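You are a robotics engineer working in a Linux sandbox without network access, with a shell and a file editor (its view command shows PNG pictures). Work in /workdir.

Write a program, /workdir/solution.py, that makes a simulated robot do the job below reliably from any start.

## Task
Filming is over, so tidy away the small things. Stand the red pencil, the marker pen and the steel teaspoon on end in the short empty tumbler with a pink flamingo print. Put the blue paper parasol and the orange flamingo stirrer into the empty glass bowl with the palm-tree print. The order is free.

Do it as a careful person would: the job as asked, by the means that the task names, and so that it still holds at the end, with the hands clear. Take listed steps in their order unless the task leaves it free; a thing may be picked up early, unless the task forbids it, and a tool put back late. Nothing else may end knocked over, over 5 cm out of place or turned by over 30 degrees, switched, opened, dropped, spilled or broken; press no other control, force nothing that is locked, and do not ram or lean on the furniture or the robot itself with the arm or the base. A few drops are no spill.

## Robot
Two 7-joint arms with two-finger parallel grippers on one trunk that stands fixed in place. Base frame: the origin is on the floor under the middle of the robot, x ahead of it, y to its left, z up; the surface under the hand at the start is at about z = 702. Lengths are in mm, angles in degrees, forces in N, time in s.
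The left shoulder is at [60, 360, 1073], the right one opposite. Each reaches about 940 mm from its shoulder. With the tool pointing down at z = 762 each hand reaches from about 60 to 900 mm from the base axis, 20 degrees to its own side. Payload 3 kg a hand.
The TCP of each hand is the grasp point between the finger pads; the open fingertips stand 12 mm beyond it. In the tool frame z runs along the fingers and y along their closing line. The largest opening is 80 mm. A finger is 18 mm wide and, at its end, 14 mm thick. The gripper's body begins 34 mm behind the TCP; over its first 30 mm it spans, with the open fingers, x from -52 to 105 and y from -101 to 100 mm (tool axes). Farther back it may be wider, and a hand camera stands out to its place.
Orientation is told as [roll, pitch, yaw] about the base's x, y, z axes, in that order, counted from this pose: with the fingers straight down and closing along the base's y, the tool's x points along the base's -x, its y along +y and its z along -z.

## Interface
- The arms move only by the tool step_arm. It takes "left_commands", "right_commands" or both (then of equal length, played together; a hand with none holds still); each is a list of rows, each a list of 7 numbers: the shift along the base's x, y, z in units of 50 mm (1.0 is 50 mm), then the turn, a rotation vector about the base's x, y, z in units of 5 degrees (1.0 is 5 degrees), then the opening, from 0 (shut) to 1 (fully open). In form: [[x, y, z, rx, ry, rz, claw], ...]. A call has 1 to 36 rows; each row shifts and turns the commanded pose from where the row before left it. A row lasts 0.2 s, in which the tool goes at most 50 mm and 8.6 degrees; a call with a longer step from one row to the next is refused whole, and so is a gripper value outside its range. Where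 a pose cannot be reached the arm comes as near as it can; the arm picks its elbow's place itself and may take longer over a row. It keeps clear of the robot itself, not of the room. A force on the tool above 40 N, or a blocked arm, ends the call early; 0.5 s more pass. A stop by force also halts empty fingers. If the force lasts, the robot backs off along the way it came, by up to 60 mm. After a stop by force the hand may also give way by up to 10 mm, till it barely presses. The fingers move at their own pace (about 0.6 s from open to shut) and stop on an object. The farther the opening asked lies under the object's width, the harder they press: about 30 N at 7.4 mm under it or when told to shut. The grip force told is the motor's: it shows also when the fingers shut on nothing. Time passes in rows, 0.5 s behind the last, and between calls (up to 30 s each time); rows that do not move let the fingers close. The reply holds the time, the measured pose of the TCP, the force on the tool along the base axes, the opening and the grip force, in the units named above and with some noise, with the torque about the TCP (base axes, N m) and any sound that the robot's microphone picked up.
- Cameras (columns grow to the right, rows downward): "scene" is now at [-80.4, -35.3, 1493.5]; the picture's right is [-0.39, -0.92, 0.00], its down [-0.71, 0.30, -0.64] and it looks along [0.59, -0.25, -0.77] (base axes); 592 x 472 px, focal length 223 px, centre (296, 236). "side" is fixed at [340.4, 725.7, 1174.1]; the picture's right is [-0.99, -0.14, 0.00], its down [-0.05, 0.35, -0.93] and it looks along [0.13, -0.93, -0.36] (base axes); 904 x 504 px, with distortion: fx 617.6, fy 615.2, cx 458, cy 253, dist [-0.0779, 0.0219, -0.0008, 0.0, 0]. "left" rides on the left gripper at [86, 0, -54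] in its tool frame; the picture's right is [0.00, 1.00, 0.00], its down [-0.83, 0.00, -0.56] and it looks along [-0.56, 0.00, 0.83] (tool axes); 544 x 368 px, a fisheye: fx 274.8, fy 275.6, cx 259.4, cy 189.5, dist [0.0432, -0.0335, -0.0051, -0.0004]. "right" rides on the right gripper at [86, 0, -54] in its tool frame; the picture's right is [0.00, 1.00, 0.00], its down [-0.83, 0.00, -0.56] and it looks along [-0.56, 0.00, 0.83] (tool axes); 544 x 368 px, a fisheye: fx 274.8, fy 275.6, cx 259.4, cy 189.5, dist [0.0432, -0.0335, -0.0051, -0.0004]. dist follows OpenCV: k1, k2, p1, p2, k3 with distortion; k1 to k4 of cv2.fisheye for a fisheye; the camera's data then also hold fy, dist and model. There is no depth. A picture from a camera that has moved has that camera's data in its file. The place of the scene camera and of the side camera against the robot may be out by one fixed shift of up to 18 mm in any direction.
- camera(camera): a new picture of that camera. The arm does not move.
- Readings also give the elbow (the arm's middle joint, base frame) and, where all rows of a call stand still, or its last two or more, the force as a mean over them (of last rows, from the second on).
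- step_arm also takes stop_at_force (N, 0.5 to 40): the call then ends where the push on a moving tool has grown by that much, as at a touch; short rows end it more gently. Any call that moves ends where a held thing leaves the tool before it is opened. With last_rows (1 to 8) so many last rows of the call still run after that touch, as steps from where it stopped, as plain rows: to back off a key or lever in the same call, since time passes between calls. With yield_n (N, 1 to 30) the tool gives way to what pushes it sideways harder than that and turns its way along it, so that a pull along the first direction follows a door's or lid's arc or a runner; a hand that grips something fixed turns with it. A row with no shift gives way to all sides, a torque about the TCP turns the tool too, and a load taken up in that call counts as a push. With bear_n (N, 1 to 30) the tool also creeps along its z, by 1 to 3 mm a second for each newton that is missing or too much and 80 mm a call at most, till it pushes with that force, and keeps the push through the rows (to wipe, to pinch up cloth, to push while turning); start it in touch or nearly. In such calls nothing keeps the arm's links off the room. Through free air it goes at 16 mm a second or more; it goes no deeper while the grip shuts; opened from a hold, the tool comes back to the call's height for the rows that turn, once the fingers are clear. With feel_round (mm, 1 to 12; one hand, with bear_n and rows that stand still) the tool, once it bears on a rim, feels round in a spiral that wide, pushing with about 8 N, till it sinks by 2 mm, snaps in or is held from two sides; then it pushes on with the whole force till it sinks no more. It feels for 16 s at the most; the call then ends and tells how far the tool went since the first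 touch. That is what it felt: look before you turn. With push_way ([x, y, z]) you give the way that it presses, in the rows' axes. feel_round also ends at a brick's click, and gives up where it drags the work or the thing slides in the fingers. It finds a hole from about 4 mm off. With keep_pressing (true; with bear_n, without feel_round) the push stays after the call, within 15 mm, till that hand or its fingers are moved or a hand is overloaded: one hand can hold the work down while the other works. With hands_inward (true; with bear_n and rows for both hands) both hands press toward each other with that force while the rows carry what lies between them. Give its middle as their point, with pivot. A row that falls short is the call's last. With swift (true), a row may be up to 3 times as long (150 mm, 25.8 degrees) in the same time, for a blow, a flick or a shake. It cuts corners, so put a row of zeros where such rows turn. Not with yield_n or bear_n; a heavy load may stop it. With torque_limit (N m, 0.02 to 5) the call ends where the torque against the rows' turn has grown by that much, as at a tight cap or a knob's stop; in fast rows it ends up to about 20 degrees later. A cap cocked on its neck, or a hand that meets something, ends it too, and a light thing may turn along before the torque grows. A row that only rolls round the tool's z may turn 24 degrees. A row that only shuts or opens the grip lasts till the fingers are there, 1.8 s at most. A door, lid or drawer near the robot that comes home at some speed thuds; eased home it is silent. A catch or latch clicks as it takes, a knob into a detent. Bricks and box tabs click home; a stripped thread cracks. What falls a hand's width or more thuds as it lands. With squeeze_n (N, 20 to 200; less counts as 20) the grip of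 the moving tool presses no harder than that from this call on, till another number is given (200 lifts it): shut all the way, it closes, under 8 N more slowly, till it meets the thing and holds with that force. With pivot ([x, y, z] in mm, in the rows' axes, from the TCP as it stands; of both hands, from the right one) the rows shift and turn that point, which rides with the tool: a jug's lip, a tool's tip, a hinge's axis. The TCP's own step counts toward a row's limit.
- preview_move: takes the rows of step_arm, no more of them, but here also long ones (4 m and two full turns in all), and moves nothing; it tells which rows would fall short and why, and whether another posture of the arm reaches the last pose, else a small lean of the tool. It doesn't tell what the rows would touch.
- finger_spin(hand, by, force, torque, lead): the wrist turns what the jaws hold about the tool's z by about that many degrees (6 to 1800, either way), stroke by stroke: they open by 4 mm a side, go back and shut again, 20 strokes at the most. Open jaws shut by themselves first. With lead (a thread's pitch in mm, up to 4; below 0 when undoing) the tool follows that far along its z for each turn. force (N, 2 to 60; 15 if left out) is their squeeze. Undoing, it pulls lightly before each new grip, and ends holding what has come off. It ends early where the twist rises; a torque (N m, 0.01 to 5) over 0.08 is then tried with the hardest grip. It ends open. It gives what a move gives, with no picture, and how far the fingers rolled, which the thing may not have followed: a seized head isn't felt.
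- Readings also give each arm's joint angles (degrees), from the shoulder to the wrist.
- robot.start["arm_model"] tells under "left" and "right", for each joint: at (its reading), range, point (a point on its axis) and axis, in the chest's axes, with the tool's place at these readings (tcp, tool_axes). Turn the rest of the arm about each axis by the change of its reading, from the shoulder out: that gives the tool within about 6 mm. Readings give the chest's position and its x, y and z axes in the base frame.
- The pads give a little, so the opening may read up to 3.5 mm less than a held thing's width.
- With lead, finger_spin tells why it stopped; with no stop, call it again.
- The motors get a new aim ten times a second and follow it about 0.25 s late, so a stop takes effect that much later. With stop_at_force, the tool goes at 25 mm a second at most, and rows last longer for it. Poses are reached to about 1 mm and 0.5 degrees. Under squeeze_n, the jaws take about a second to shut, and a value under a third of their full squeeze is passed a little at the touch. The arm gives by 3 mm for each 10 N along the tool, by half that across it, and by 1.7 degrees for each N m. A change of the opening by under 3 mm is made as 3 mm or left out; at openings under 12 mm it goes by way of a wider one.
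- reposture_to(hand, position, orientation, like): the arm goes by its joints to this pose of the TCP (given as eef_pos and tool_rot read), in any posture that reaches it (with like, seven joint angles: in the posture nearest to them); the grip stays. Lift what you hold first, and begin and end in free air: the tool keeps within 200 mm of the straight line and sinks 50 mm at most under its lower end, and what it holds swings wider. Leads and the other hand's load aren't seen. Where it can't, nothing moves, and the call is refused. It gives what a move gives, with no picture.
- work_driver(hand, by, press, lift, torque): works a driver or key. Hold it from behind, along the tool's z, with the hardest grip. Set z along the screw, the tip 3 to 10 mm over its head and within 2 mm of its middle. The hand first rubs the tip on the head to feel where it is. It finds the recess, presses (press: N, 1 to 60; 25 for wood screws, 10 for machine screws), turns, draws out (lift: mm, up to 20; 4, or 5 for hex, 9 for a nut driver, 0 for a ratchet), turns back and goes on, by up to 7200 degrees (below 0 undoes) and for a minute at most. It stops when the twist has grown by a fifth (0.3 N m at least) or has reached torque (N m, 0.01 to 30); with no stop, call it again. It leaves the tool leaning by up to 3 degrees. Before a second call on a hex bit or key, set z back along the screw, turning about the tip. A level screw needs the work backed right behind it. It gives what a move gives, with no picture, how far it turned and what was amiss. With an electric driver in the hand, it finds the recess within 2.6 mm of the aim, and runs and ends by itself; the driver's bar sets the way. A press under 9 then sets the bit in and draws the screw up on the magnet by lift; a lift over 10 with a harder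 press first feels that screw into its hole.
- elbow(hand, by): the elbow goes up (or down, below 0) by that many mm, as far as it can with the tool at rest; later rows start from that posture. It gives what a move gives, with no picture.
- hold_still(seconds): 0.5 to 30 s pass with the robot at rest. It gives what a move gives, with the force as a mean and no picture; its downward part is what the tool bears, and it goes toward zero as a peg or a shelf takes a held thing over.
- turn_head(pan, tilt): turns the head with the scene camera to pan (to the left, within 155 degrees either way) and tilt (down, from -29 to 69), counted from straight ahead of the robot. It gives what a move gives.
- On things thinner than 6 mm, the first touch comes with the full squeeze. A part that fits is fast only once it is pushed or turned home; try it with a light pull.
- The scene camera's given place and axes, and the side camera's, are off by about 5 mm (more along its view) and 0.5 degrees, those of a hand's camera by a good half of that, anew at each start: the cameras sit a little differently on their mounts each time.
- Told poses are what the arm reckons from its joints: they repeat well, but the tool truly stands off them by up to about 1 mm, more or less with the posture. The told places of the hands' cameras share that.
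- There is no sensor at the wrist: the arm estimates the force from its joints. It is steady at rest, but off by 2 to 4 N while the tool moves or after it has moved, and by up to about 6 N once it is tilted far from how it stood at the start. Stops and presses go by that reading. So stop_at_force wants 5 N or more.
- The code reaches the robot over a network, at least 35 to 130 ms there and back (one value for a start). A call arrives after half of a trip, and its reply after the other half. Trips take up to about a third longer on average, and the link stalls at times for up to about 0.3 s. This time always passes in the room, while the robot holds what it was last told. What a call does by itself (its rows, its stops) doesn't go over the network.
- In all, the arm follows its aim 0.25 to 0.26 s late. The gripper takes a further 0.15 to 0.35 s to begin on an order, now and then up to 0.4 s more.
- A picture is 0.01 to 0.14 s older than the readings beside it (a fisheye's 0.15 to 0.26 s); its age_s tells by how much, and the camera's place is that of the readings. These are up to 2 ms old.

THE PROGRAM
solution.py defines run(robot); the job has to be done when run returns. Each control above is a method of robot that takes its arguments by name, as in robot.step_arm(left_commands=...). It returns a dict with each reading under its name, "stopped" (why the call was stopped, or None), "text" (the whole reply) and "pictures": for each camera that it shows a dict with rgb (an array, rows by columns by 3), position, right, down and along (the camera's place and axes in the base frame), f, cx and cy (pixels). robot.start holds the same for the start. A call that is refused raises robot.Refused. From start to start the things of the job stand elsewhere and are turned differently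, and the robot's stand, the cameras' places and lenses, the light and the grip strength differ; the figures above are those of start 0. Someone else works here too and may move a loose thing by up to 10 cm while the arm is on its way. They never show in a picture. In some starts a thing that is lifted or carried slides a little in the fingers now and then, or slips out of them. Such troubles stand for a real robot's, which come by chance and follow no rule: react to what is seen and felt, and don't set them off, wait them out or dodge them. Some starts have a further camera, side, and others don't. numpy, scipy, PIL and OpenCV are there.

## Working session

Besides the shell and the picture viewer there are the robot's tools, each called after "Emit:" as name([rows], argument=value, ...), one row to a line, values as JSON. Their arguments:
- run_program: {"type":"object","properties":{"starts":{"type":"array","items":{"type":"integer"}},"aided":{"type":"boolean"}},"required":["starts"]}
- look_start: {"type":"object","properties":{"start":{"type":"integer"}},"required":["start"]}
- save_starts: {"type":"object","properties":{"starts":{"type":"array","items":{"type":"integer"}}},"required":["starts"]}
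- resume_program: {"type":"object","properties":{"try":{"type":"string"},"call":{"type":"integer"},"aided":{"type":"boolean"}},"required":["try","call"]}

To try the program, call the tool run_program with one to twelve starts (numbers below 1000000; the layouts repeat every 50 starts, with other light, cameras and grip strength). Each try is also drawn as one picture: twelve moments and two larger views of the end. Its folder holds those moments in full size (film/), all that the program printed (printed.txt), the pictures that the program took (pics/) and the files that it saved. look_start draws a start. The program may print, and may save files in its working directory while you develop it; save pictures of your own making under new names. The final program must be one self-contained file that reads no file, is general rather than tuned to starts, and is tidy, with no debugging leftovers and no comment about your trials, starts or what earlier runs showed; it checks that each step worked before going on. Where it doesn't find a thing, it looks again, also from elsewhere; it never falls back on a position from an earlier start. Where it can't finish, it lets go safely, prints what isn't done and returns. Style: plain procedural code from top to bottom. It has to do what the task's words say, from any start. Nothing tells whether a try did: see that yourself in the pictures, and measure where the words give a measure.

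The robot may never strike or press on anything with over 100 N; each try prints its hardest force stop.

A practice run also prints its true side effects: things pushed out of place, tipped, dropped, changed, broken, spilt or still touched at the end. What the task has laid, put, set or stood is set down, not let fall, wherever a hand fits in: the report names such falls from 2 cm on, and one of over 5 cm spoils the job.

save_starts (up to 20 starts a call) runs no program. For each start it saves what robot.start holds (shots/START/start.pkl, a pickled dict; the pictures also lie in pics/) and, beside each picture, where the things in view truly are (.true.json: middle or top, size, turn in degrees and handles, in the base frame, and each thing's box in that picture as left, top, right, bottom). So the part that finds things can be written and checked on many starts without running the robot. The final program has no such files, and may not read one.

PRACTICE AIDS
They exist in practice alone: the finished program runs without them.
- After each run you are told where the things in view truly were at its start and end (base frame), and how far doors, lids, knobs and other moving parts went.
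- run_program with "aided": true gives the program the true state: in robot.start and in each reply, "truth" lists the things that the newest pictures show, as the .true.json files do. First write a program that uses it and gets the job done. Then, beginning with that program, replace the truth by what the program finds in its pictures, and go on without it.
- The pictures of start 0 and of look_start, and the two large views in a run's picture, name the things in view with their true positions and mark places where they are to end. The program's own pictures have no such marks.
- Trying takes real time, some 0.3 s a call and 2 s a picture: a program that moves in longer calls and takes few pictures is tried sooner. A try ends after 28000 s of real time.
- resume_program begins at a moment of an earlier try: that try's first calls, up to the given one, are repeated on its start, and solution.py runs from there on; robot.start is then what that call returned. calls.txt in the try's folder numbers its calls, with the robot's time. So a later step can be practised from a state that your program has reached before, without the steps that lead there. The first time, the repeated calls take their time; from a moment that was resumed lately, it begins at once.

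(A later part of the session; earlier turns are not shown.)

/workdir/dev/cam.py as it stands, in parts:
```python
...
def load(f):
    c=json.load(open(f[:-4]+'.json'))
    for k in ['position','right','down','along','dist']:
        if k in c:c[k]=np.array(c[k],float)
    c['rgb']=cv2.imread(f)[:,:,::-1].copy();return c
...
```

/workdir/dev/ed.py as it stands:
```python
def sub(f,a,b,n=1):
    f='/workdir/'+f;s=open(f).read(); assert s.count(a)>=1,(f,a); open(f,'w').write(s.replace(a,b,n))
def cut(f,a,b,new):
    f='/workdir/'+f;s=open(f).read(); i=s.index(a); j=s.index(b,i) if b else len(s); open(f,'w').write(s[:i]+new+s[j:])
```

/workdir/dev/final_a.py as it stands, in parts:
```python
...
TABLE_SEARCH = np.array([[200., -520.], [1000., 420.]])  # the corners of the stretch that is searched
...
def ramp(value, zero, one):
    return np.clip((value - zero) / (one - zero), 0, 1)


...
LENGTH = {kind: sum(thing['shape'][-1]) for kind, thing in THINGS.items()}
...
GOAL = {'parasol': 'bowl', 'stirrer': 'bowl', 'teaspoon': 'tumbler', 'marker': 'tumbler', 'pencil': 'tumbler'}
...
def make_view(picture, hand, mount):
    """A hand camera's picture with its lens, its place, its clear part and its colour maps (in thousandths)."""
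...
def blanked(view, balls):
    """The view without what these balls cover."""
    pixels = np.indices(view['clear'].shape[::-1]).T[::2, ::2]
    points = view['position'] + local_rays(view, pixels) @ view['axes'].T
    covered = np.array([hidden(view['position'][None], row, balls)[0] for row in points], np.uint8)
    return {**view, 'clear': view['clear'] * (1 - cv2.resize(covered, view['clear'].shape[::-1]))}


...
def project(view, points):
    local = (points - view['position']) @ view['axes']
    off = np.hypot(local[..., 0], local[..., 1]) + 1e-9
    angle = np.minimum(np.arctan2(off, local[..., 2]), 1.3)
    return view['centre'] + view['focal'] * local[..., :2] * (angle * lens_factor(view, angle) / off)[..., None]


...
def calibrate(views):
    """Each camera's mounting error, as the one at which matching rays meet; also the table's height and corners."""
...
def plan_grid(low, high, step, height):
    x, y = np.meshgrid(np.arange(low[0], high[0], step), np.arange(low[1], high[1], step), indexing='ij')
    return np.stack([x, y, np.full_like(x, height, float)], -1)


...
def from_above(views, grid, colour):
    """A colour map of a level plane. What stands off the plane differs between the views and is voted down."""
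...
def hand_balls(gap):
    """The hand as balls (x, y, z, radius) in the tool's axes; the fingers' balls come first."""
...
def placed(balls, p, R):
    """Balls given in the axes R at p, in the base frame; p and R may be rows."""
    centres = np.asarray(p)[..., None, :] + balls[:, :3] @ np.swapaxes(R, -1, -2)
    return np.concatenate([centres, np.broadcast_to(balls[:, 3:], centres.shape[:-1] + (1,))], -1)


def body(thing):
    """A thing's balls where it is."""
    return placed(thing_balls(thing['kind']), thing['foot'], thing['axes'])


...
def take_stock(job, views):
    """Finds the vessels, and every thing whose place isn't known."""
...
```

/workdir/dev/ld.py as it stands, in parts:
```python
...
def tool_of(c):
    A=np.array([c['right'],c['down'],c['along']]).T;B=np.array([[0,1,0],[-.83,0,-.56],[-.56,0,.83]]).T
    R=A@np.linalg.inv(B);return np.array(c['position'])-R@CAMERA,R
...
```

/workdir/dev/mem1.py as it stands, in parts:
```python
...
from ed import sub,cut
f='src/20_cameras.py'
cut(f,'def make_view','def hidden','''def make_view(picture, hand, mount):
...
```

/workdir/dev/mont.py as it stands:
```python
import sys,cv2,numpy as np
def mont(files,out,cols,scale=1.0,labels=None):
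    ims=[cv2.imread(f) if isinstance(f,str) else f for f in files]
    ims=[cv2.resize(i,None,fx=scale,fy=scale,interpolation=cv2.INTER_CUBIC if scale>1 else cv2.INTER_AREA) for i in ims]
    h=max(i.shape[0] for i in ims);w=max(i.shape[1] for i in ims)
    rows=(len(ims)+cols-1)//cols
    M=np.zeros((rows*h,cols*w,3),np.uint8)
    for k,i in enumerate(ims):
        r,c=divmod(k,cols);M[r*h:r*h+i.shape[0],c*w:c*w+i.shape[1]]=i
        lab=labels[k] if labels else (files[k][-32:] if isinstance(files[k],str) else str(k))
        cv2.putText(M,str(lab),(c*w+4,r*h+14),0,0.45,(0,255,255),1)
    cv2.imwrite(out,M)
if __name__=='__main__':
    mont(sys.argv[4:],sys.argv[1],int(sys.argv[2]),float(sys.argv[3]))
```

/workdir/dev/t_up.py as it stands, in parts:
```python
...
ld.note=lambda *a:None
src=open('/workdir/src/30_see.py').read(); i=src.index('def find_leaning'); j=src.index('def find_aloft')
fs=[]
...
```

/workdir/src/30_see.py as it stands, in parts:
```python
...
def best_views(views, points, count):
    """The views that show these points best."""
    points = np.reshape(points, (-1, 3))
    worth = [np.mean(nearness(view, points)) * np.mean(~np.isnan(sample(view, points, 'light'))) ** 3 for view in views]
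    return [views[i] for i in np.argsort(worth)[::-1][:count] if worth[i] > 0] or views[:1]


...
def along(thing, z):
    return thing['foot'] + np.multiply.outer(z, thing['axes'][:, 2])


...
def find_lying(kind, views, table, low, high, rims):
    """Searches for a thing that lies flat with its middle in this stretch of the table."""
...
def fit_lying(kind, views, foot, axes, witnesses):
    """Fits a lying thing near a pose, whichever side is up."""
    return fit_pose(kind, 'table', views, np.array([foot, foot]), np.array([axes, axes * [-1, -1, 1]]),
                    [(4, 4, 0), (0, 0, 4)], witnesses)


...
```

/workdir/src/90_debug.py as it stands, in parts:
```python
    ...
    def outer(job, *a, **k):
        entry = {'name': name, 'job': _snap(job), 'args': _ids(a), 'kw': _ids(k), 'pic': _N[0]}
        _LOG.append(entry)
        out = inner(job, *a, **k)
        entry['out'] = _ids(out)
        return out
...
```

```bash
cd /workdir && cat dev/replay.py dev/cam.py | head -60; ls runs/029_start30/pics/*.png | head -20 | xargs -n1 basename | tr '\n' ' '; cat src/30_see*
```

```text
import sys; sys.path.insert(0,'/workdir/dev')
import ld; from ld import *
ld.note=lambda *a:None
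for name in sys.argv[1:]:
    r=Run(name); v=r.view(3); print(name,all(m.flags.c_contiguous for m in v['maps'].values()),v['clear'].flags.c_contiguous)
    out_line=[]
    for e in r.log:
        if e['name'] in('recognise','track_vessel'):
            job=e['job'];job.pop('robot',None);args=r.un(list(e['args']))
            out=getattr(ld,e['name'])(job,*args);old=e.get('out')
            if e['name']=='track_vessel':
                if (out is None)!=(old is None) or out is not None and abs(out-old)>0.5: out_line.append('TRACK %s %s %s'%(args[0],old,out))
            elif (out is None)!=(old is None): out_line.append('DIFF %s %s %s'%(args[0],old and old['score'],out and out['score']))
            elif out: out_line.append('%.4s %+.2f/%.0f'%(args[0],out['score']-old['score'],norm(along(out,LENGTH[args[0]]/2)-along(old,LENGTH[args[0]]/2))))
            for i in list(r.cache):
                if i>12 and i<e['pic']-8: del r.cache[i]
    print('; '.join(out_line))
import json,cv2,numpy as np
def load(f):
    c=json.load(open(f[:-4]+'.json'))
    for k in ['position','right','down','along','dist']:
        if k in c:c[k]=np.array(c[k],float)
    c['rgb']=cv2.imread(f)[:,:,::-1].copy();return c
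def project(c,P):
    P=np.asarray(P,float);d=P-c['position']
    x,y,z=d@c['right'],d@c['down'],d@c['along']
    if c.get('model')=='fisheye':
        r=np.hypot(x,y)+1e-9;t=np.arctan2(r,z);k=c['dist'];t2=t*t
        s=t*(1+t2*(k[0]+t2*(k[1]+t2*(k[2]+t2*k[3]))))/r
        return np.stack([c['cx']+c['f']*x*s,c['cy']+c['fy']*y*s],-1)
    x,y=x/z,y/z
    if 'dist' in c:
        k=c['dist'];r2=x*x+y*y;s=1+r2*(k[0]+r2*(k[1]+r2*k[4]))
        x,y=x*s+2*k[2]*x*y+k[3]*(r2+2*x*x),y*s+k[2]*(r2+2*y*y)+2*k[3]*x*y
    return np.stack([c['cx']+c['f']*x,c['cy']+c.get('fy',c['f'])*y],-1)
def ray(c,uv):
    uv=np.asarray(uv,float);x=(uv[...,0]-c['cx'])/c['f'];y=(uv[...,1]-c['cy'])/c.get('fy',c['f'])
    if c.get('model')=='fisheye':
        r=np.hypot(x,y)+1e-9;t=r.copy();k=c['dist']
        for _ in range(12):
            t2=t*t;t=r/(1+t2*(k[0]+t2*(k[1]+t2*(k[2]+t2*k[3]))))
        v=np.stack([x/r*np.sin(t),y/r*np.sin(t),np.cos(t)],-1)
    else:
        if 'dist' in c:
            k=c['dist'];x0,y0=x,y
            for _ in range(10):
                r2=x*x+y*y;s=1+r2*(k[0]+r2*k[1]);x,y=x0/s,y0/s
        v=np.stack([x,y,np.ones_like(x)],-1);v/=np.linalg.norm(v,axis=-1,keepdims=True)
    return v@np.array([c['right'],c['down'],c['along']])
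def tri(obs):
    A=np.zeros((3,3));b=np.zeros(3)
    for c,uv in obs:
        d=ray(c,uv);M=np.eye(3)-np.outer(d,d);A+=M;b+=M@c['position']
    p=np.linalg.solve(A,b);return p,[np.round(project(c,p)-uv,1) for c,uv in obs]
def crop(c,x0,y0,w,h,s):
    im=cv2.resize(c['rgb'][y0:y0+h,x0:x0+w,::-1],None,fx=s,fy=s,interpolation=cv2.INTER_CUBIC)
    for x in range((x0+19)//20*20,x0+w,20):
        X=int((x-x0+.5)*s);cv2.line(im,(X,im.shape[0]-8),(X,im.shape[0]),(0,255,0),1);cv2.putText(im,str(x),(X-10,im.shape[0]-10),0,.35,(0,255,0),1)
    for y in range((y0+19)//20*20,y0+h,20):
        Y=int((y-y0+.5)*s);cv2.line(im,(0,Y),(8,Y),(0,255,0),1);cv2.putText(im,str(y),(10,Y+4),0,.35,(0,255,0),1)
000_left.png 000_right.png 000_scene.png 000_side.png 001_left.png 002_right.png 006_left.png 008_left.png 011_left.png 013_left.png 016_left.png 022_right.png 024_right.png 027_right.png 031_right.png 034_right.png 040_left.png 042_left.png 045_left.png 048_left.png # ---------------------------------------------------------------- finding things

def plan_grid(low, high, step, height):
    x, y = np.meshgrid(np.arange(low[0], high[0], step), np.arange(low[1], high[1], step), indexing='ij')
    return np.stack([x, y, np.full_like(x, height, float)], -1)


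def nearness(view, points):
    """A view's say about these points: more from close by and from above."""
    away = view['position'] - points
    return np.clip(away[..., 2], 30, None) / (norm(away) + 50) ** 3


def best_views(views, points, count):
    """The views that show these points best."""
    points = np.reshape(points, (-1, 3))
    worth = [np.mean(nearness(view, points)) * np.mean(~np.isnan(sample(view, points, 'light'))) ** 3 for view in views]
    return [views[i] for i in np.argsort(worth)[::-1][:count] if worth[i] > 0] or views[:1]


def from_above(views, grid, colour):
    """A colour map of a level plane. What stands off the plane differs between the views and is voted down."""
    values = np.array([sample(view, grid, colour) for view in views])
    weights = np.where(np.isnan(values), 0, [nearness(view, grid) for view in views])
    order = np.argsort(values, 0)
    total = np.cumsum(np.take_along_axis(weights, order, 0), 0)
    middle = np.take_along_axis(order, np.argmax(total >= total[-1] / 2, 0)[None], 0)
    return np.nan_to_num(np.take_along_axis(values, middle, 0)[0])


def probe_table(kind, where):
    """A thing's probes as columns. A tall glass hides all but the top; glare and raised steel show any colour."""
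    probes = [probe for probe in THINGS[kind]['probes'] if where != 'glass' or probe[2] > 0.6 * LENGTH[kind]]
    numbers = np.array([probe[:5] for probe in probes], float)
    colours = np.array([probe[5] for probe in probes], 'U8')
    colours[(colours == 'steel') & (where != 'table') | (where == 'glare')] = 'odd'
    return numbers[:, :3], numbers[:, 3], numbers[:, 4] / numbers[:, 4].clip(0).sum(), colours


def likeness(kind, where, views, feet, axes, witnesses):
    """How well the thing shows at each of these poses, as the mean of the best witnesses: 1 is a perfect match."""
    spots, across, weights, colours = probe_table(kind, where)
    on_thing = feet[:, None] + spots @ axes.transpose(0, 2, 1)
    scores, values = np.zeros((len(views) + witnesses, len(feet))), np.zeros(on_thing.shape[:2])
    for number, view in enumerate(views):
        points = on_thing + unit(np.cross(axes[:, :, 2], feet - view['position']))[:, None] * across[:, None]
        for colour in set(colours):
            values[:, colours == colour] = sample(view, points[:, colours == colour], colour)
        scores[number] = np.nan_to_num(values) @ weights / np.maximum(~np.isnan(values) @ weights.clip(0), 0.6)
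    return np.sort(scores, 0)[-witnesses:].mean(0)


def fit_pose(kind, where, views, feet, axes, steps, witnesses, allowed=None):
    """Improves the best of the given poses by random steps that shrink; steps sizes their shifts and their turns."""
    random, pivot = np.random.default_rng(0), 0.84 * LENGTH[kind]
    for number in range(16):
        scores = np.concatenate([likeness(kind, where, views, feet[i:i + 500], axes[i:i + 500], witnesses)
                                 for i in range(0, len(feet), 500)]) + (allowed(feet, axes) if allowed else 0)
        top = np.argsort(-scores)[:24 if number < 8 else 8]
        found = {'kind': kind, 'where': where, 'foot': feet[top[0]], 'axes': axes[top[0]], 'score': scores[top[0]]}
        parents = np.repeat(top, 360 // len(top))
        size = 0.85 ** number * random.random((len(parents), 1)) * (np.diff(parents, prepend=-1) == 0)[:, None]
        shift, turn = size * np.array(steps)[:, None] * random.standard_normal((2, len(parents), 3))
        middles = feet[parents] + pivot * axes[parents, :, 2] + shift
        axes = rotation(turn) @ axes[parents]
        if kind in ('stirrer', 'teaspoon') and where != 'table':
            axes = axes @ rotation(size * [0, 0, 60] * random.standard_normal((len(parents), 1)))
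        feet = middles - pivot * axes[:, :, 2]
    return found


def along(thing, z):
    return thing['foot'] + np.multiply.outer(z, thing['axes'][:, 2])


def lower_end(kind, feet, axes):
    """For rows of poses, the thing's lower end and the way up along it."""
    upturned = axes[:, 2, 2:] < 0
    return feet + upturned * LENGTH[kind] * axes[:, :, 2], np.where(upturned, -1, 1) * axes[:, :, 2]


def find_lying(kind, views, table, low, high, rims):
    """Searches for a thing that lies flat with its middle in this stretch of the table."""
    spots, across, weights, colours = probe_table(kind, 'table')
    height, half = table + LYING_HEIGHT[kind], LENGTH[kind] / 2
    grid, reach = plan_grid(low - half, high + half, 2., height), int(half / 2) + 12
    maps = {colour: np.vstack([from_above(views, strip, colour) for strip in np.array_split(grid, 8)])
            for colour in set(colours)}
    free = np.all((grid[..., :2] > low) & (grid[..., :2] < high), -1)
    for rim in rims:
        free &= norm(grid[..., :2] - rim[:2]) > 0.8 * rim[3]
    guesses = []
    for azimuth in range(0, 360, 3):
        axes = frame(direction(azimuth), direction(azimuth + 90))
        cells = np.rint(np.c_[spots[:, 0] + across, spots[:, 2] - half] @ axes[:2, ::2].T / 2).astype(int) + reach
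        response = 0
        for colour, image in maps.items():
            kernel = np.zeros((2 * reach + 1,) * 2, np.float32)
            np.add.at(kernel, tuple(cells[colours == colour].T), weights[colours == colour])
            response = response + cv2.filter2D(image, -1, kernel, borderType=cv2.BORDER_CONSTANT)
        response[~free] = -1
        guesses.append((response.max(), grid.reshape(-1, 3)[response.argmax()], axes))
    fits, tried = [], []
    for _, middle, axes in sorted(guesses, key=lambda guess: -guess[0]):
        if len(tried) < 5 and all(norm(middle - other) > 25 or axes[:, 2] @ way < 0 for other, way in tried):
            tried.append((middle, axes[:, 2]))
            ends = middle + np.outer([-half, 0, half], axes[:, 2])
            fits.append(fit_lying(kind, best_views(views, ends, 3), ends[0], axes, 2))
    return max(fits, key=lambda fit: fit['score'])


def fit_lying(kind, views, foot, axes, witnesses):
    """Fits a lying thing near a pose, whichever side is up."""
    return fit_pose(kind, 'table', views, np.array([foot, foot]), np.array([axes, axes * [-1, -1, 1]]),
                    [(4, 4, 0), (0, 0, 4)], witnesses)


def find_leaning(kind, where, views, table, rim):
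    """Searches a vessel for a thing that stands in it."""
    random, count, floor, thickness = np.random.default_rng(0), 8000, table + FLOOR, 9 if kind == 'marker' else 3

    def scatter(radius, z):
        return [*rim[:2], z] + direction(random.uniform(0, 360, count)) * radius * random.random((count, 1)) ** 0.2

    def allowed(feet, axes):
        ends, ways = lower_end(kind, feet, axes)
        at_rim = ends + ways * ((rim[2] - ends[:, 2]) / ways[:, 2].clip(0.05))[:, None]
        inside = rim[3] - thickness - norm(at_rim[:, :2] - rim[:2])
        astray = ((norm(ends[:, :2] - rim[:2]) - wall_radius(rim, table, ends[:, 2])).clip(0) + (-inside).clip(0)
                  + (floor - ends[:, 2]).clip(0) + (ends[:, 2] - floor - 0.3 * rim[3]).clip(0))
        unsupported = (inside - 8).clip(0, 15) + (25 - lean_of(ways)).clip(0) * (where != 'glass')
        return -0.02 * astray - 0.01 * unsupported * (kind not in EITHER_END)

    feet = scatter(wall_radius(rim, table, floor + 3) - thickness, floor + thickness)
    axes = frame(scatter(rim[3] - thickness - 2, rim[2]) - feet, random.standard_normal((count, 3)))
    if kind in EITHER_END:
        feet[::2], axes[::2] = feet[::2] + LENGTH[kind] * axes[::2, :, 2], axes[::2] * [-1, 1, -1]
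    views = best_views(views, rim[:3], 4)
    return fit_pose(kind, where, views, feet, axes, [(5, 5, 5), (6, 6, 6)], np.clip(len(views), 2, 3), allowed)


def find_aloft(kind, views, table, low, high, where):
    """Searches the space over a stretch of the table for a thing's coloured head, and for its stick from there."""
    (colour, width, head), random, guesses, fits = HEADS[kind], np.random.default_rng(0), [], []
    for height in np.arange(table + 20, table + 220, 10):
        grid = plan_grid(low, high, 6., height)
        values = np.array([np.where(lean_of(view['position'] - grid) < 72, sample(view, grid, colour), np.nan)
                           for view in views])
        votes = ndimage.uniform_filter(np.nansum(values, 0) / np.maximum((~np.isnan(values)).sum(0), 2), width // 6)
        guesses.append((votes.max(), grid.reshape(-1, 3)[votes.argmax()]))
    middle = max(guesses, key=lambda guess: guess[0])[1]
    views, balls = best_views(views, middle, 5), thing_balls(kind)
    witnesses = np.clip(len(views), 3, 4)

    def allowed(feet, axes):
        sunk = table - (feet[:, 2:] + axes[:, 2] @ balls[:, :3].T).min(1)
        unsteady = (axes[:, 2, 2] < 0) & ((sunk < -15) | (axes[:, 2, 2] > -0.75))
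        return -0.02 * sunk.clip(0) - 0.12 * unsteady

    for leans in ((0, 85), (85, 180)):
        ways = direction(random.uniform(0, 360, 3000), random.uniform(*leans, 3000))
        axes = frame(ways, random.standard_normal((3000, 3)))
        feet = middle + random.normal(0, width / 6, (3000, 3)) - head * axes[:, :, 2]
        fits.append(fit_pose(kind, where, views, feet, axes, [(4, 4, 4), (8, 8, 8)], witnesses, allowed))
    return max(fits, key=lambda fit: fit['score'])
```

```bash
cd /workdir && cat src/20_cameras* | sed -n 1,140p; sed -n 140,200p src/60_move*
```

```text
# ---------------------------------------------------------------- cameras

def surroundings(image, size):
    return cv2.medianBlur(np.clip(image * 60 + 128, 0, 255).astype(np.uint8), size) / np.float32(60) - 128 / 60


def colour_maps(rgb, clear):
    """How much each pixel has of each colour, with the wooden table as the standard for cast and brightness."""
    r, g, b = np.log(cv2.GaussianBlur(rgb.astype(np.float32), (0, 0), 0.6) + 6).transpose(2, 0, 1)
    warm, cool, light = r - g, b - g, (r + g + b) / 3
    wood = clear & (warm > 0.15) & (warm < 0.55) & (cool < -0.2) & (cool > -0.7)
    if wood.sum() > 3000:
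        warm = warm - (np.median(warm[wood]) - 0.33) / 2
        cool = cool - (np.median(cool[wood]) + 0.42) / 2
    light = light - np.median(light[wood if wood.sum() > 3000 else clear])
    grey = ramp(warm - cool, 0.6, 0.2) * ramp(warm, -0.5, -0.2)
    paler = surroundings(warm - cool, 81) - (warm - cool)
    line = np.abs(light - surroundings(light, 17))
    steel = ramp(paler, 0.05, 0.35) + 0.6 * ramp(line, 0.08, 0.4) * ramp(paler, -0.2, 0)
    odd = np.hypot(light - surroundings(light, 25), warm - cool - surroundings(warm - cool, 25))
    return {'light': light, 'steel': np.minimum(steel, 1) * ramp(warm, -0.5, -0.2), 'odd': ramp(odd, 0.04, 0.25),
            'grey': grey, 'white': grey * ramp(light, -0.1, 0.3), 'black': grey * ramp(light, 0.3, -0.1),
            'red': ramp(warm, 0.5, 0.8), 'orange': ramp(warm, 0.6, 1.0) * ramp(cool, 0, -0.2),
            'blue': ramp(cool - warm, 0.0, 1.1), 'pink': ramp(warm, 0.25, 0.45) * ramp(cool, -0.2, 0.0),
            'green': ramp(warm, 0.15, -0.05) * ramp(cool, -0.15, -0.35)}


def make_view(picture, hand, mount):
    """A hand camera's picture with its lens, its place, its clear part and its colour maps (in thousandths)."""
    u, _, v = np.linalg.svd(np.array([picture['right'], picture['down'], picture['along']]).T)
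    view = {'hand': hand, 'rgb': np.asarray(picture['rgb'])[:, :, :3].astype(np.uint8),
            'told': (np.array(picture['position'], float), u @ v), 'dist': np.array(picture['dist']),
            'focal': np.array([picture['f'], picture['fy']]), 'centre': np.array([picture['cx'], picture['cy']])}
    mounted(view, mount)
    angles = (np.indices(view['rgb'].shape[1::-1]).T - view['centre']) / view['focal']
    clear = (norm(angles) < 0.98) & (angles[..., 1] < 0.52)
    maps = {name: np.rint(1000 * values).astype(np.int16) for name, values in colour_maps(view['rgb'], clear).items()}
    return {**view, 'clear': np.ascontiguousarray(255 * clear, np.uint8), 'maps': maps}


def hidden(eyes, points, balls):
    """For each eye and each point, whether one of the balls (x, y, z, radius) lies on the line of sight."""
    to_balls = balls[:, :3] - eyes[:, None]
    ahead = unit(points - eyes[:, None]) @ to_balls.transpose(0, 2, 1)
    return (ahead > np.sqrt((dot(to_balls, to_balls) - balls[:, 3] ** 2).clip(0))[:, None]).any(-1)


def blanked(view, balls):
    """The view without what these balls cover."""
    pixels = np.indices(view['clear'].shape[::-1]).T[::2, ::2]
    points = view['position'] + local_rays(view, pixels) @ view['axes'].T
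    covered = np.array([hidden(view['position'][None], row, balls)[0] for row in points], np.uint8)
    return {**view, 'clear': view['clear'] * (1 - cv2.resize(covered, view['clear'].shape[::-1]))}


def mounted(view, error):
    """Puts the view where the camera truly sits; error is a shift and a turn in the camera's axes."""
    position, axes = view['told']
    view['position'], view['axes'] = position + axes @ error[:3], axes @ rotation(error[3:])


def lens_factor(view, angle):
    k, a2 = view['dist'], angle * angle
    return 1 + a2 * (k[0] + a2 * (k[1] + a2 * (k[2] + a2 * k[3])))


def project(view, points):
    local = (points - view['position']) @ view['axes']
    off = np.hypot(local[..., 0], local[..., 1]) + 1e-9
    angle = np.minimum(np.arctan2(off, local[..., 2]), 1.3)
    return view['centre'] + view['focal'] * local[..., :2] * (angle * lens_factor(view, angle) / off)[..., None]


def local_rays(view, pixels):
    flat = (pixels - view['centre']) / view['focal']
    off = np.linalg.norm(flat, axis=-1, keepdims=True) + 1e-9
    angle = off
    for _ in range(8):
        angle = off / lens_factor(view, angle)
    return np.concatenate([flat / off * np.sin(angle), np.cos(angle)], -1)


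def sample(view, points, colour):
    """A colour map's values where the points show in the view; NaN where they don't."""
    pixels = project(view, points).astype(np.float32).reshape(len(points), -1, 2)
    values, clear = (cv2.remap(image, pixels, None, cv2.INTER_LINEAR).reshape(points.shape[:-1])
                     for image in (view['maps'][colour], view['clear']))
    return np.where(clear == 255, values / np.float32(1000), np.float32('nan'))


def match_views(views):
    """Matching spots between all pairs of views: both views' numbers and both rays in camera axes."""
    sift = cv2.SIFT_create(contrastThreshold=0.015, enable_precise_upscale=True)
    spots = []
    for view in views:
        grey = cv2.cvtColor(view['rgb'], cv2.COLOR_RGB2GRAY)
        keys, codes = sift.detectAndCompute(grey, view['clear'])
        spots.append((local_rays(view, np.array([key.pt for key in keys]).reshape(-1, 2)), codes))
    matches = []
    for i, j in itertools.combinations(range(len(views)), 2):
        if min(len(spots[i][0]), len(spots[j][0])) > 2 and norm(views[i]['told'][0] - views[j]['told'][0]) > 50:
            pairs = cv2.BFMatcher().knnMatch(spots[i][1], spots[j][1], k=2)
            matches += [(i, j, spots[i][0][a.queryIdx], spots[j][0][a.trainIdx])
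                        for a, b in pairs if a.distance < 0.75 * b.distance]
    return [np.array(column) for column in zip(*matches)]


def calibrate(views):
    """Each camera's mounting error, as the one at which matching rays meet; also the table's height and corners."""
    first, second, rays1, rays2 = match_views(views)

    def meet(errors):
        for view in views:
            mounted(view, errors.reshape(2, 6)[HANDS.index(view['hand'])])
        places, axes = np.array([v['position'] for v in views]), np.array([v['axes'] for v in views])
        a, b = np.einsum('nij,nj->ni', axes[first], rays1), np.einsum('nij,nj->ni', axes[second], rays2)
        base, square = places[second] - places[first], np.cross(a, b)
        normal1, normal2 = np.cross(base, a), np.cross(base, b)
        return (275 * dot(normal1, b) / np.hypot(norm(normal1), norm(normal2)),
                places[first] + a * (dot(normal2, square) / dot(square, square))[:, None])

    def misses(errors):
        apart, spots = meet(errors)
        return np.r_[apart, 0.3 * (spots[on_table, 2] - table), errors * np.tile([0.1, 0.1, 0.1, 1, 1, 1], 2)]

    errors, table, on_table = np.zeros(12), NOMINAL_TABLE, []
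    for scale in (3, 1, 0.4):
        errors = least_squares(misses, errors, loss='cauchy', f_scale=scale).x
    apart, spots = meet(errors)
    near = spots[(np.abs(apart) < 1) & (np.abs(spots[:, 2] - table) < 40), 2]
    level = near[np.argmax((np.abs(near[:, None] - near) < 1.5).sum(1))]
    table = table if abs(level - table) < 6 else float(level)
    on_table = (np.abs(apart) < 1) & (np.abs(spots[:, 2] - level) < 3)
    errors = least_squares(misses, errors, loss='cauchy', f_scale=0.4).x
    corners = np.percentile(meet(errors)[1][on_table, :2], [0.4, 99.6], axis=0)
    return dict(zip(HANDS, errors.reshape(2, 6))), table, corners


def in_the_way(job, hand):
    """The other arm, as what a hand's camera can't see through."""
    return arm_balls(job, other(hand), hand_balls(job['now'][other(hand) + '_finger_gap']))


def photograph(job, hand):
    fingers = placed(hand_balls(job['now'][hand + '_finger_gap'])[:FINGER_BALLS] + [0, 0, 0, 3], *pose(job, hand))
    picture = job['robot'].camera(camera=hand)['pictures'][hand]
    return blanked(make_view(picture, hand, job['mount'][hand]), np.vstack([fingers, in_the_way(job, hand)]))


def look_at(job, hand, points, unlike=(), facing=None):
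    """A picture of a row of points: square to the row, from another side than the unlike views, and along facing."""
    azimuth, lean, distance, spin = combinations(
        range(0, 360, 20), (3, 20, 35, 50, 62), (230, 290, 380), range(0, 360, 60))
    target, back = points.mean(0), direction(azimuth, lean)
    eyes, R = target + back * distance[:, None], tool_pose(azimuth + 180, lean, spin) @ rotation([0, 15, 0])
    p, screens = eyes - R @ CAMERA, [in_the_way(job, hand)]
    if target[2] < job['table'] + 60:
        screens += [rim - [0, 0, 25, 0] for rim in job['rims'].values() if norm(rim[:2] - target[:2]) > rim[3]]
    cost = (distance / 75 + (lean / 60) ** 2 + (lean_of(-R[:, :, 2]) / 60) ** 4
            + (norm(p - pose(job, hand)[0]) / 500) ** 2 + 3 * (back @ unit(points[-1] - points[0])) ** 4
            + 8 * hidden(eyes, points, np.vstack(screens)).mean(1))
    for view in unlike:
        cost += 5 * ramp(back @ unit(view['position'] - target), 0.7, 0.95)
    if facing is not None:
        cost += 4 * ramp(np.abs(back @ facing), 0.7, 0.1)
    cost[placed(hand_balls(job['gap'][hand]), p, R)[..., 2].min(1) < job['table'] + 130] = np.inf
    found = add_reach(job, hand, {'p': p, 'R': R, 'cost': cost}, 700)
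    if len(found['cost']):
        found['cost'] += (np.abs(found['q'] - joints(job, hand)).max(1) / 120
                          + tightness(arm_room(job, hand, found['p'], found['R'], found['q']), 25, 15))
        for _ in range(8):
            best = pick_rows(found, found['cost'].argmin())
            if np.isfinite(best['cost']) and route(job, hand, best['p'], best['R'], best['q'])[1] < 5:
                note(job, 'look', hand, 'cost %.1f' % best['cost']) if best['cost'] > 11 else None
                travel(job, hand, best['p'], best['R'], best['q'])
                break
            found['cost'][np.abs(found['q'] - best['q']).max(1) < 35] += 20
    return photograph(job, hand)


def nearer_hand(point):
    return 'left' if point[1] > -60 else 'right'
```

```bash
cd /workdir && cat > dev/t_sv.py <<'EOF'
import sys; sys.path.insert(0,'/workdir/dev')
import ld; from ld import *
def first_survey(d):
    fs=sorted(f for f in glob.glob(d+'/pics/*.png') if not os.path.basename(f).startswith('000'))[:12]
    views=[]
    for f in fs:
        c=cam.load(f);h='left' if 'left' in os.path.basename(f) else 'right'
        views.append(blanked(make_view(c,h,np.zeros(6)),placed(hand_balls(80)[:14]+[0,0,0,3],*tool_of(c))))
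    mount,table,corners=calibrate(views)
    job={'mount':mount,'table':table,'corners':corners,'rims':{},'things':{},'leaves':[],'put_in':set(),'ruled_out':{k:[] for k in GOAL}}
    job['area']=np.clip(corners+[[-120,-120],[120,60]],*TABLE_SEARCH)
    return job,views[2:]
if __name__=='__main__':
    job,views=first_survey('/workdir/runs/'+sys.argv[1]);print(job['table'],job['corners'],job['area'])
    take_stock(job,views)
    g=plan_grid([350,150],[700,380],1.,706)
    out=[]
    for v in views[:4]:
        uv=cam.project(v,g).astype('f4');out.append(cv2.remap(v['rgb'][:,:,::-1].copy(),uv[...,0],uv[...,1],1)[::-1,::-1])
    r=from_above(views,g,'red');out.append(np.dstack([(r.clip(0,1)*255).astype('u1')]*3)[::-1,::-1])
    cv2.imwrite('/workdir/view/a.png',np.hstack(out))
EOF
python3 dev/t_sv.py 029_start30
```

```text
702.0 [[ 264.01 -520.37]
 [ 969.44  281.77]] [[ 200.   -520.  ]
 [1000.    341.77]]
 rec parasol tab 0.65 [869.  20. 829.] [-0.41 -0.08  0.91]
 glass [878.6  20.3 863.1  31. ]
 rec straw gla 0.94 [895.  16. 829.] [0.26 0.02 0.97]
 rec stirrer tum 0.02 bow 0.00 gla 0.57 tab 0.23 tab 0.17 [892.  29. 809.] [-0.02  0.29  0.96]
 rec marker tum 0.15 bow 0.34 tab 0.96 [391. 112. 711.] [0.59 0.81 0.  ]
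 rec pencil tum 0.04 bow 0.04 tab 0.37 [504. 266. 706.] [ 0.98 -0.18  0.  ]
 rec teaspoon tum 0.28 bow 0.27 tab 0.79 [720. 208. 709.] [ 0.71 -0.71  0.  ]Traceback (most recent call last):
  File "/workdir/dev/t_sv.py", line 19, in <module>
    uv=cam.project(v,g).astype('f4');out.append(cv2.remap(v['rgb'][:,:,::-1].copy(),uv[...,0],uv[...,1],1)[::-1,::-1])
       ~~~~~~~~~~~^^^^^
  File "/workdir/dev/cam.py", line 9, in project
    x,y,z=d@c['right'],d@c['down'],d@c['along']
            ~^^^^^^^^^
KeyError: 'right'
```

```bash
cd /workdir && sed -i 's/uv=cam.project(v,g)/uv=project(v,g)/' dev/t_sv.py && python3 dev/t_sv.py 029_start30 | tail -2
```

```text
 rec pencil tum 0.04 bow 0.04 tab 0.37 [504. 266. 706.] [ 0.98 -0.18  0.  ]
 rec teaspoon tum 0.28 bow 0.27 tab 0.79 [720. 208. 709.] [ 0.71 -0.71  0.  ]
```

View /workdir/view/a.png

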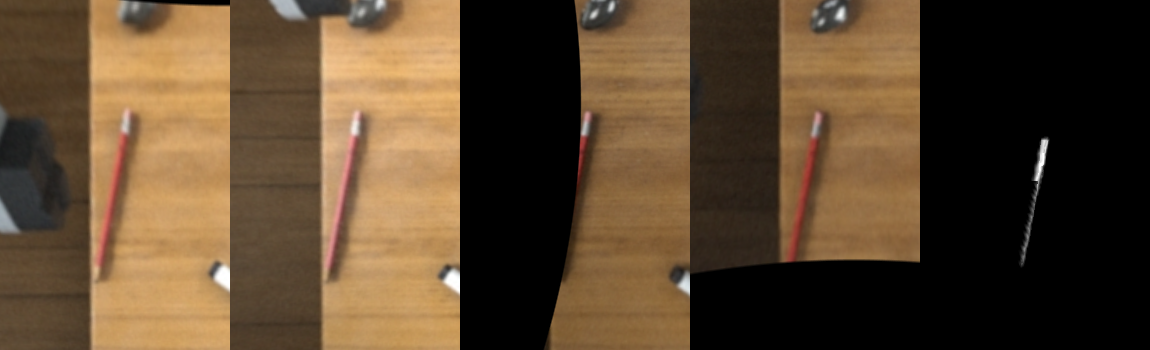

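```bash
cd /workdir && python3 - <<'EOF'
import sys; sys.path.insert(0,'dev')
from t_sv import *
job,views=first_survey('/workdir/runs/029_start30')
pts=np.array([504,266,706.])+np.outer(np.linspace(-60,50,6),[.98,-.18,0])
for v in views[:4]:
    r,g,b=np.log(cv2.GaussianBlur(v['rgb'].astype('f4'),(0,0),.6)+6).transpose(2,0,1)
    for off in (0,-15):
        uv=np.rint(project(v,pts+[0,off,0])).astype(int).clip(0,[543,367])
        print(off,(r-g)[uv[:,1],uv[:,0]].round(2),(b-g)[uv[:,1],uv[:,0]].round(2))
EOF
ls -d runs/0*_start* | while read d; do n=$(ls $d/pics/*.png 2>/dev/null | wc -l); [ $n -gt 20 ] && echo -n "$(basename $d) "; done; df -h /workdir | tail -1
```

```text
0 [0.64 0.71 0.71 0.73 0.78 0.67] [-0.11 -0.07 -0.09 -0.15 -0.13 -0.17]
-15 [0.26 0.25 0.25 0.26 0.28 0.26] [-0.45 -0.42 -0.38 -0.4  -0.42 -0.48]
0 [0.49 0.45 0.46 0.49 0.48 0.5 ] [-0.   -0.01  0.   -0.01 -0.02 -0.01]
-15 [0.24 0.22 0.23 0.23 0.25 0.26] [-0.37 -0.36 -0.28 -0.31 -0.34 -0.35]
0 [0.33 0.31 0.43 0.73 0.89 0.89] [-0.48 -0.54 -0.41 -0.46 -0.08 -0.05]
-15 [0.3  0.3  0.29 0.28 0.32 0.27] [-0.5  -0.48 -0.43 -0.45 -0.42 -0.44]
0 [0.85 0.85 0.84 0.87 0.9  0.85] [-0.14 -0.16 -0.16 -0.18 -0.13 -0.15]
-15 [0.3  0.3  0.28 0.3  0.31 0.32] [-0.43 -0.44 -0.4  -0.41 -0.42 -0.46]
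004_start1 004_start4 005_start1 006_start1 009_start1 010_start0 010_start2 010_start4 010_start5 011_start3 011_start4 011_start5 011_start9 012_start10 012_start14 012_start3 012_start6 012_start7 012_start8 015_start11 015_start12 015_start13 015_start15 017_start3 018_start16 018_start17 018_start18 018_start19 018_start20 018_start21 019_start22 019_start23 019_start24 019_start25 019_start27 019_start29 020_start1160 020_start251 020_start352 020_start655 020_start756 020_start857 021_start150 021_start209 021_start311 021_start412 021_start453 021_start513 021_start554 021_start614 021_start715 021_start826 021_start928 021_start958 024_start1002 024_start1105 024_start1207 024_start1317 024_start1421 024_start150 024_start1523 024_start1629 024_start209 024_start453 024_start554 024_start614 028_start2029 028_start2123 028_start2215 028_start2324 028_start2428 028_start2525 028_start2620 028_start2706 028_start2809 028_start554 029_start30 029_start31 029_start32 029_start33 029_start34 029_start35 029_start36 029_start37 029_start38 029_start39 /dev/vda        252G  4.1G   78G   5% /
```

```bash
cd /workdir && python3 - <<'EOF'
import sys; sys.path.insert(0,'dev')
from ed import *
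sub('src/20_cameras.py',"""    return {'light': light,""","""    red, pink = ramp(warm, 0.5, 0.8), ramp(warm, 0.25, 0.45) * ramp(cool, -0.2, 0.0)
    return {'light': light,""")
sub('src/20_cameras.py',"""            'red': ramp(warm, 0.5, 0.8), 'orange': ramp(warm, 0.6, 1.0) * ramp(cool, 0, -0.2),
            'blue': ramp(cool - warm, 0.0, 1.1), 'pink': ramp(warm, 0.25, 0.45) * ramp(cool, -0.2, 0.0),
""","""            'red': red, 'pink': pink, 'reddish': np.minimum(red + pink, 1),
            'orange': ramp(warm, 0.6, 1.0) * ramp(cool, 0, -0.2), 'blue': ramp(cool - warm, 0.0, 1.1),
""")
sub('src/30_see.py',"""    return numbers[:, :3],""","""    colours[(colours == 'red') & (where == 'table')] = 'reddish'  # the table's sheen makes red look pale
    return numbers[:, :3],""")
EOF
cat > dev/t_red.py <<'EOF'
import sys; sys.path.insert(0,'/workdir/dev')
import ld,t_sv; from t_sv import *
said=[]
ld.note=lambda job,*w: said.append(' '.join(map(str,w[1:-2]))) if w[0]=='rec' else None
for d in sys.argv[1:]:
    said.clear()
    try: job,views=first_survey('/workdir/runs/'+d);take_stock(job,views)
    except Exception as e: print(d,'ERR',repr(e)[:60]);continue
    s='; '.join(x[:4]+x[x.index(' '):].replace(' 0.',' .') for x in said)
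    p=job['things'].get('pencil')
    if p:
        mid=along(p,LENGTH['pencil']/2);vs=[blanked(v,body(job['things']['stirrer'])+[0,0,0,1]) for v in views] if 'stirrer' in job['things'] else views
        false=find_lying('pencil',[blanked(v,body(p)+[0,0,0,3]) for v in vs],job['table'],*job['area'],list(job['rims'].values()))['score']
        old=[{**v,'maps':{**v['maps'],'reddish':v['maps']['red']}} for v in best_views(views,along(p,np.array([0,86,172.])),3)]
        s+=' | old %.2f false %.2f'%(fit_lying('pencil',old,p['foot'],p['axes'],2)['score'],false)
    print(d,s,flush=True)
EOF
(ls -d runs/029* runs/028* runs/024* runs/021* runs/019* runs/020_start{1160,251,352,655,756,857} runs/018* | xargs -n1 basename | OMP_NUM_THREADS=1 OPENBLAS_NUM_THREADS=1 xargs -P 2 -n 8 python3 dev/t_red.py > dev/red.txt 2>&1); wc -l dev/red.txt
```

```text
Still running in the background as job /tmp/bash_jobs.1000/dabe42bdaab8 (pid 28341).
```

```bash
cd /workdir && python3 - <<'EOF'
import re,numpy as np
rows={}
for l in open('dev/red.txt'):
    d,rest=l.split(' ',1)
    if 'ERR' in l or '|' not in l: print(l.strip()[:200]); continue
    main,tail=rest.split(' | ')
    for part in main.split('; '):
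        w=part.split();seen=set()
        for a,b in zip(w[1::2],w[2::2]):
            k=w[0]+' '+a+('2' if a in seen else '');seen.add(a)
            rows.setdefault(k,[]).append((float(b),d))
    t=tail.split();rows.setdefault('penc old',[]).append((float(t[1]),d));rows.setdefault('penc false',[]).append((float(t[3]),d))
for k,v in sorted(rows.items()):
    v.sort();print('%-11s n%d low'%(k,len(v)),[(a,b[:3]+b[9:]) for a,b in v[:3]],'median',v[len(v)//2][0],'high',[a for a,b in v[-3:]])
EOF
```

```text
mark bow    n62 low [(0.21, '021412'), (0.21, '02935'), (0.22, '01923')] median 0.28 high [0.35, 0.41, 0.41]
mark tab    n62 low [(0.84, '02939'), (0.9, '02938'), (0.91, '01816')] median 0.94 high [0.98, 0.98, 0.98]
mark tum    n62 low [(0.04, '020655'), (0.04, '0241002'), (0.07, '01816')] median 0.13 high [0.2, 0.21, 0.23]
para tab    n62 low [(0.58, '0241421'), (0.6, '01818'), (0.61, '020857')] median 0.64 high [0.67, 0.67, 0.67]
penc bow    n62 low [(0.04, '01816'), (0.04, '01820'), (0.04, '01821')] median 0.05 high [0.07, 0.07, 0.07]
penc false  n62 low [(0.05, '02933'), (0.06, '020857'), (0.06, '02931')] median 0.1 high [0.14, 0.15, 0.15]
penc old    n62 low [(0.37, '02930'), (0.72, '021412'), (0.8, '01927')] median 0.94 high [0.99, 0.99, 0.99]
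penc tab    n62 low [(0.71, '02930'), (0.79, '021412'), (0.84, '01927')] median 0.95 high [0.99, 0.99, 0.99]
penc tum    n62 low [(0.03, '0241002'), (0.04, '01817'), (0.04, '01818')] median 0.05 high [0.08, 0.1, 0.11]
stir bow    n62 low [(0.0, '01818'), (0.0, '01819'), (0.0, '01922')] median 0.0 high [0.03, 0.03, 0.13]
stir gla    n62 low [(0.43, '0241421'), (0.47, '020756'), (0.48, '02936')] median 0.7 high [0.78, 0.79, 0.79]
stir tab    n62 low [(0.45, '021412'), (0.47, '02930'), (0.49, '01927')] median 0.53 high [0.6, 0.64, 0.69]
stir tab2   n11 low [(0.16, '020756'), (0.17, '0241421'), (0.17, '02930')] median 0.22 high [0.23, 0.23, 0.23]
stir tum    n62 low [(0.01, '01816'), (0.01, '01818'), (0.01, '01927')] median 0.02 high [0.06, 0.06, 0.17]
stra gla    n62 low [(0.76, '01924'), (0.77, '0241317'), (0.78, '021513')] median 0.89 high [0.96, 0.96, 0.96]
teas bow    n62 low [(0.23, '0282029'), (0.25, '01927'), (0.26, '02931')] median 0.4 high [0.5, 0.5, 0.51]
teas tab    n62 low [(0.63, '0241421'), (0.69, '01821'), (0.74, '01923')] median 0.84 high [0.88, 0.91, 0.91]
teas tum    n62 low [(0.2, '021958'), (0.21, '0282324'), (0.22, '01817')] median 0.28 high [0.36, 0.36, 0.37]
```

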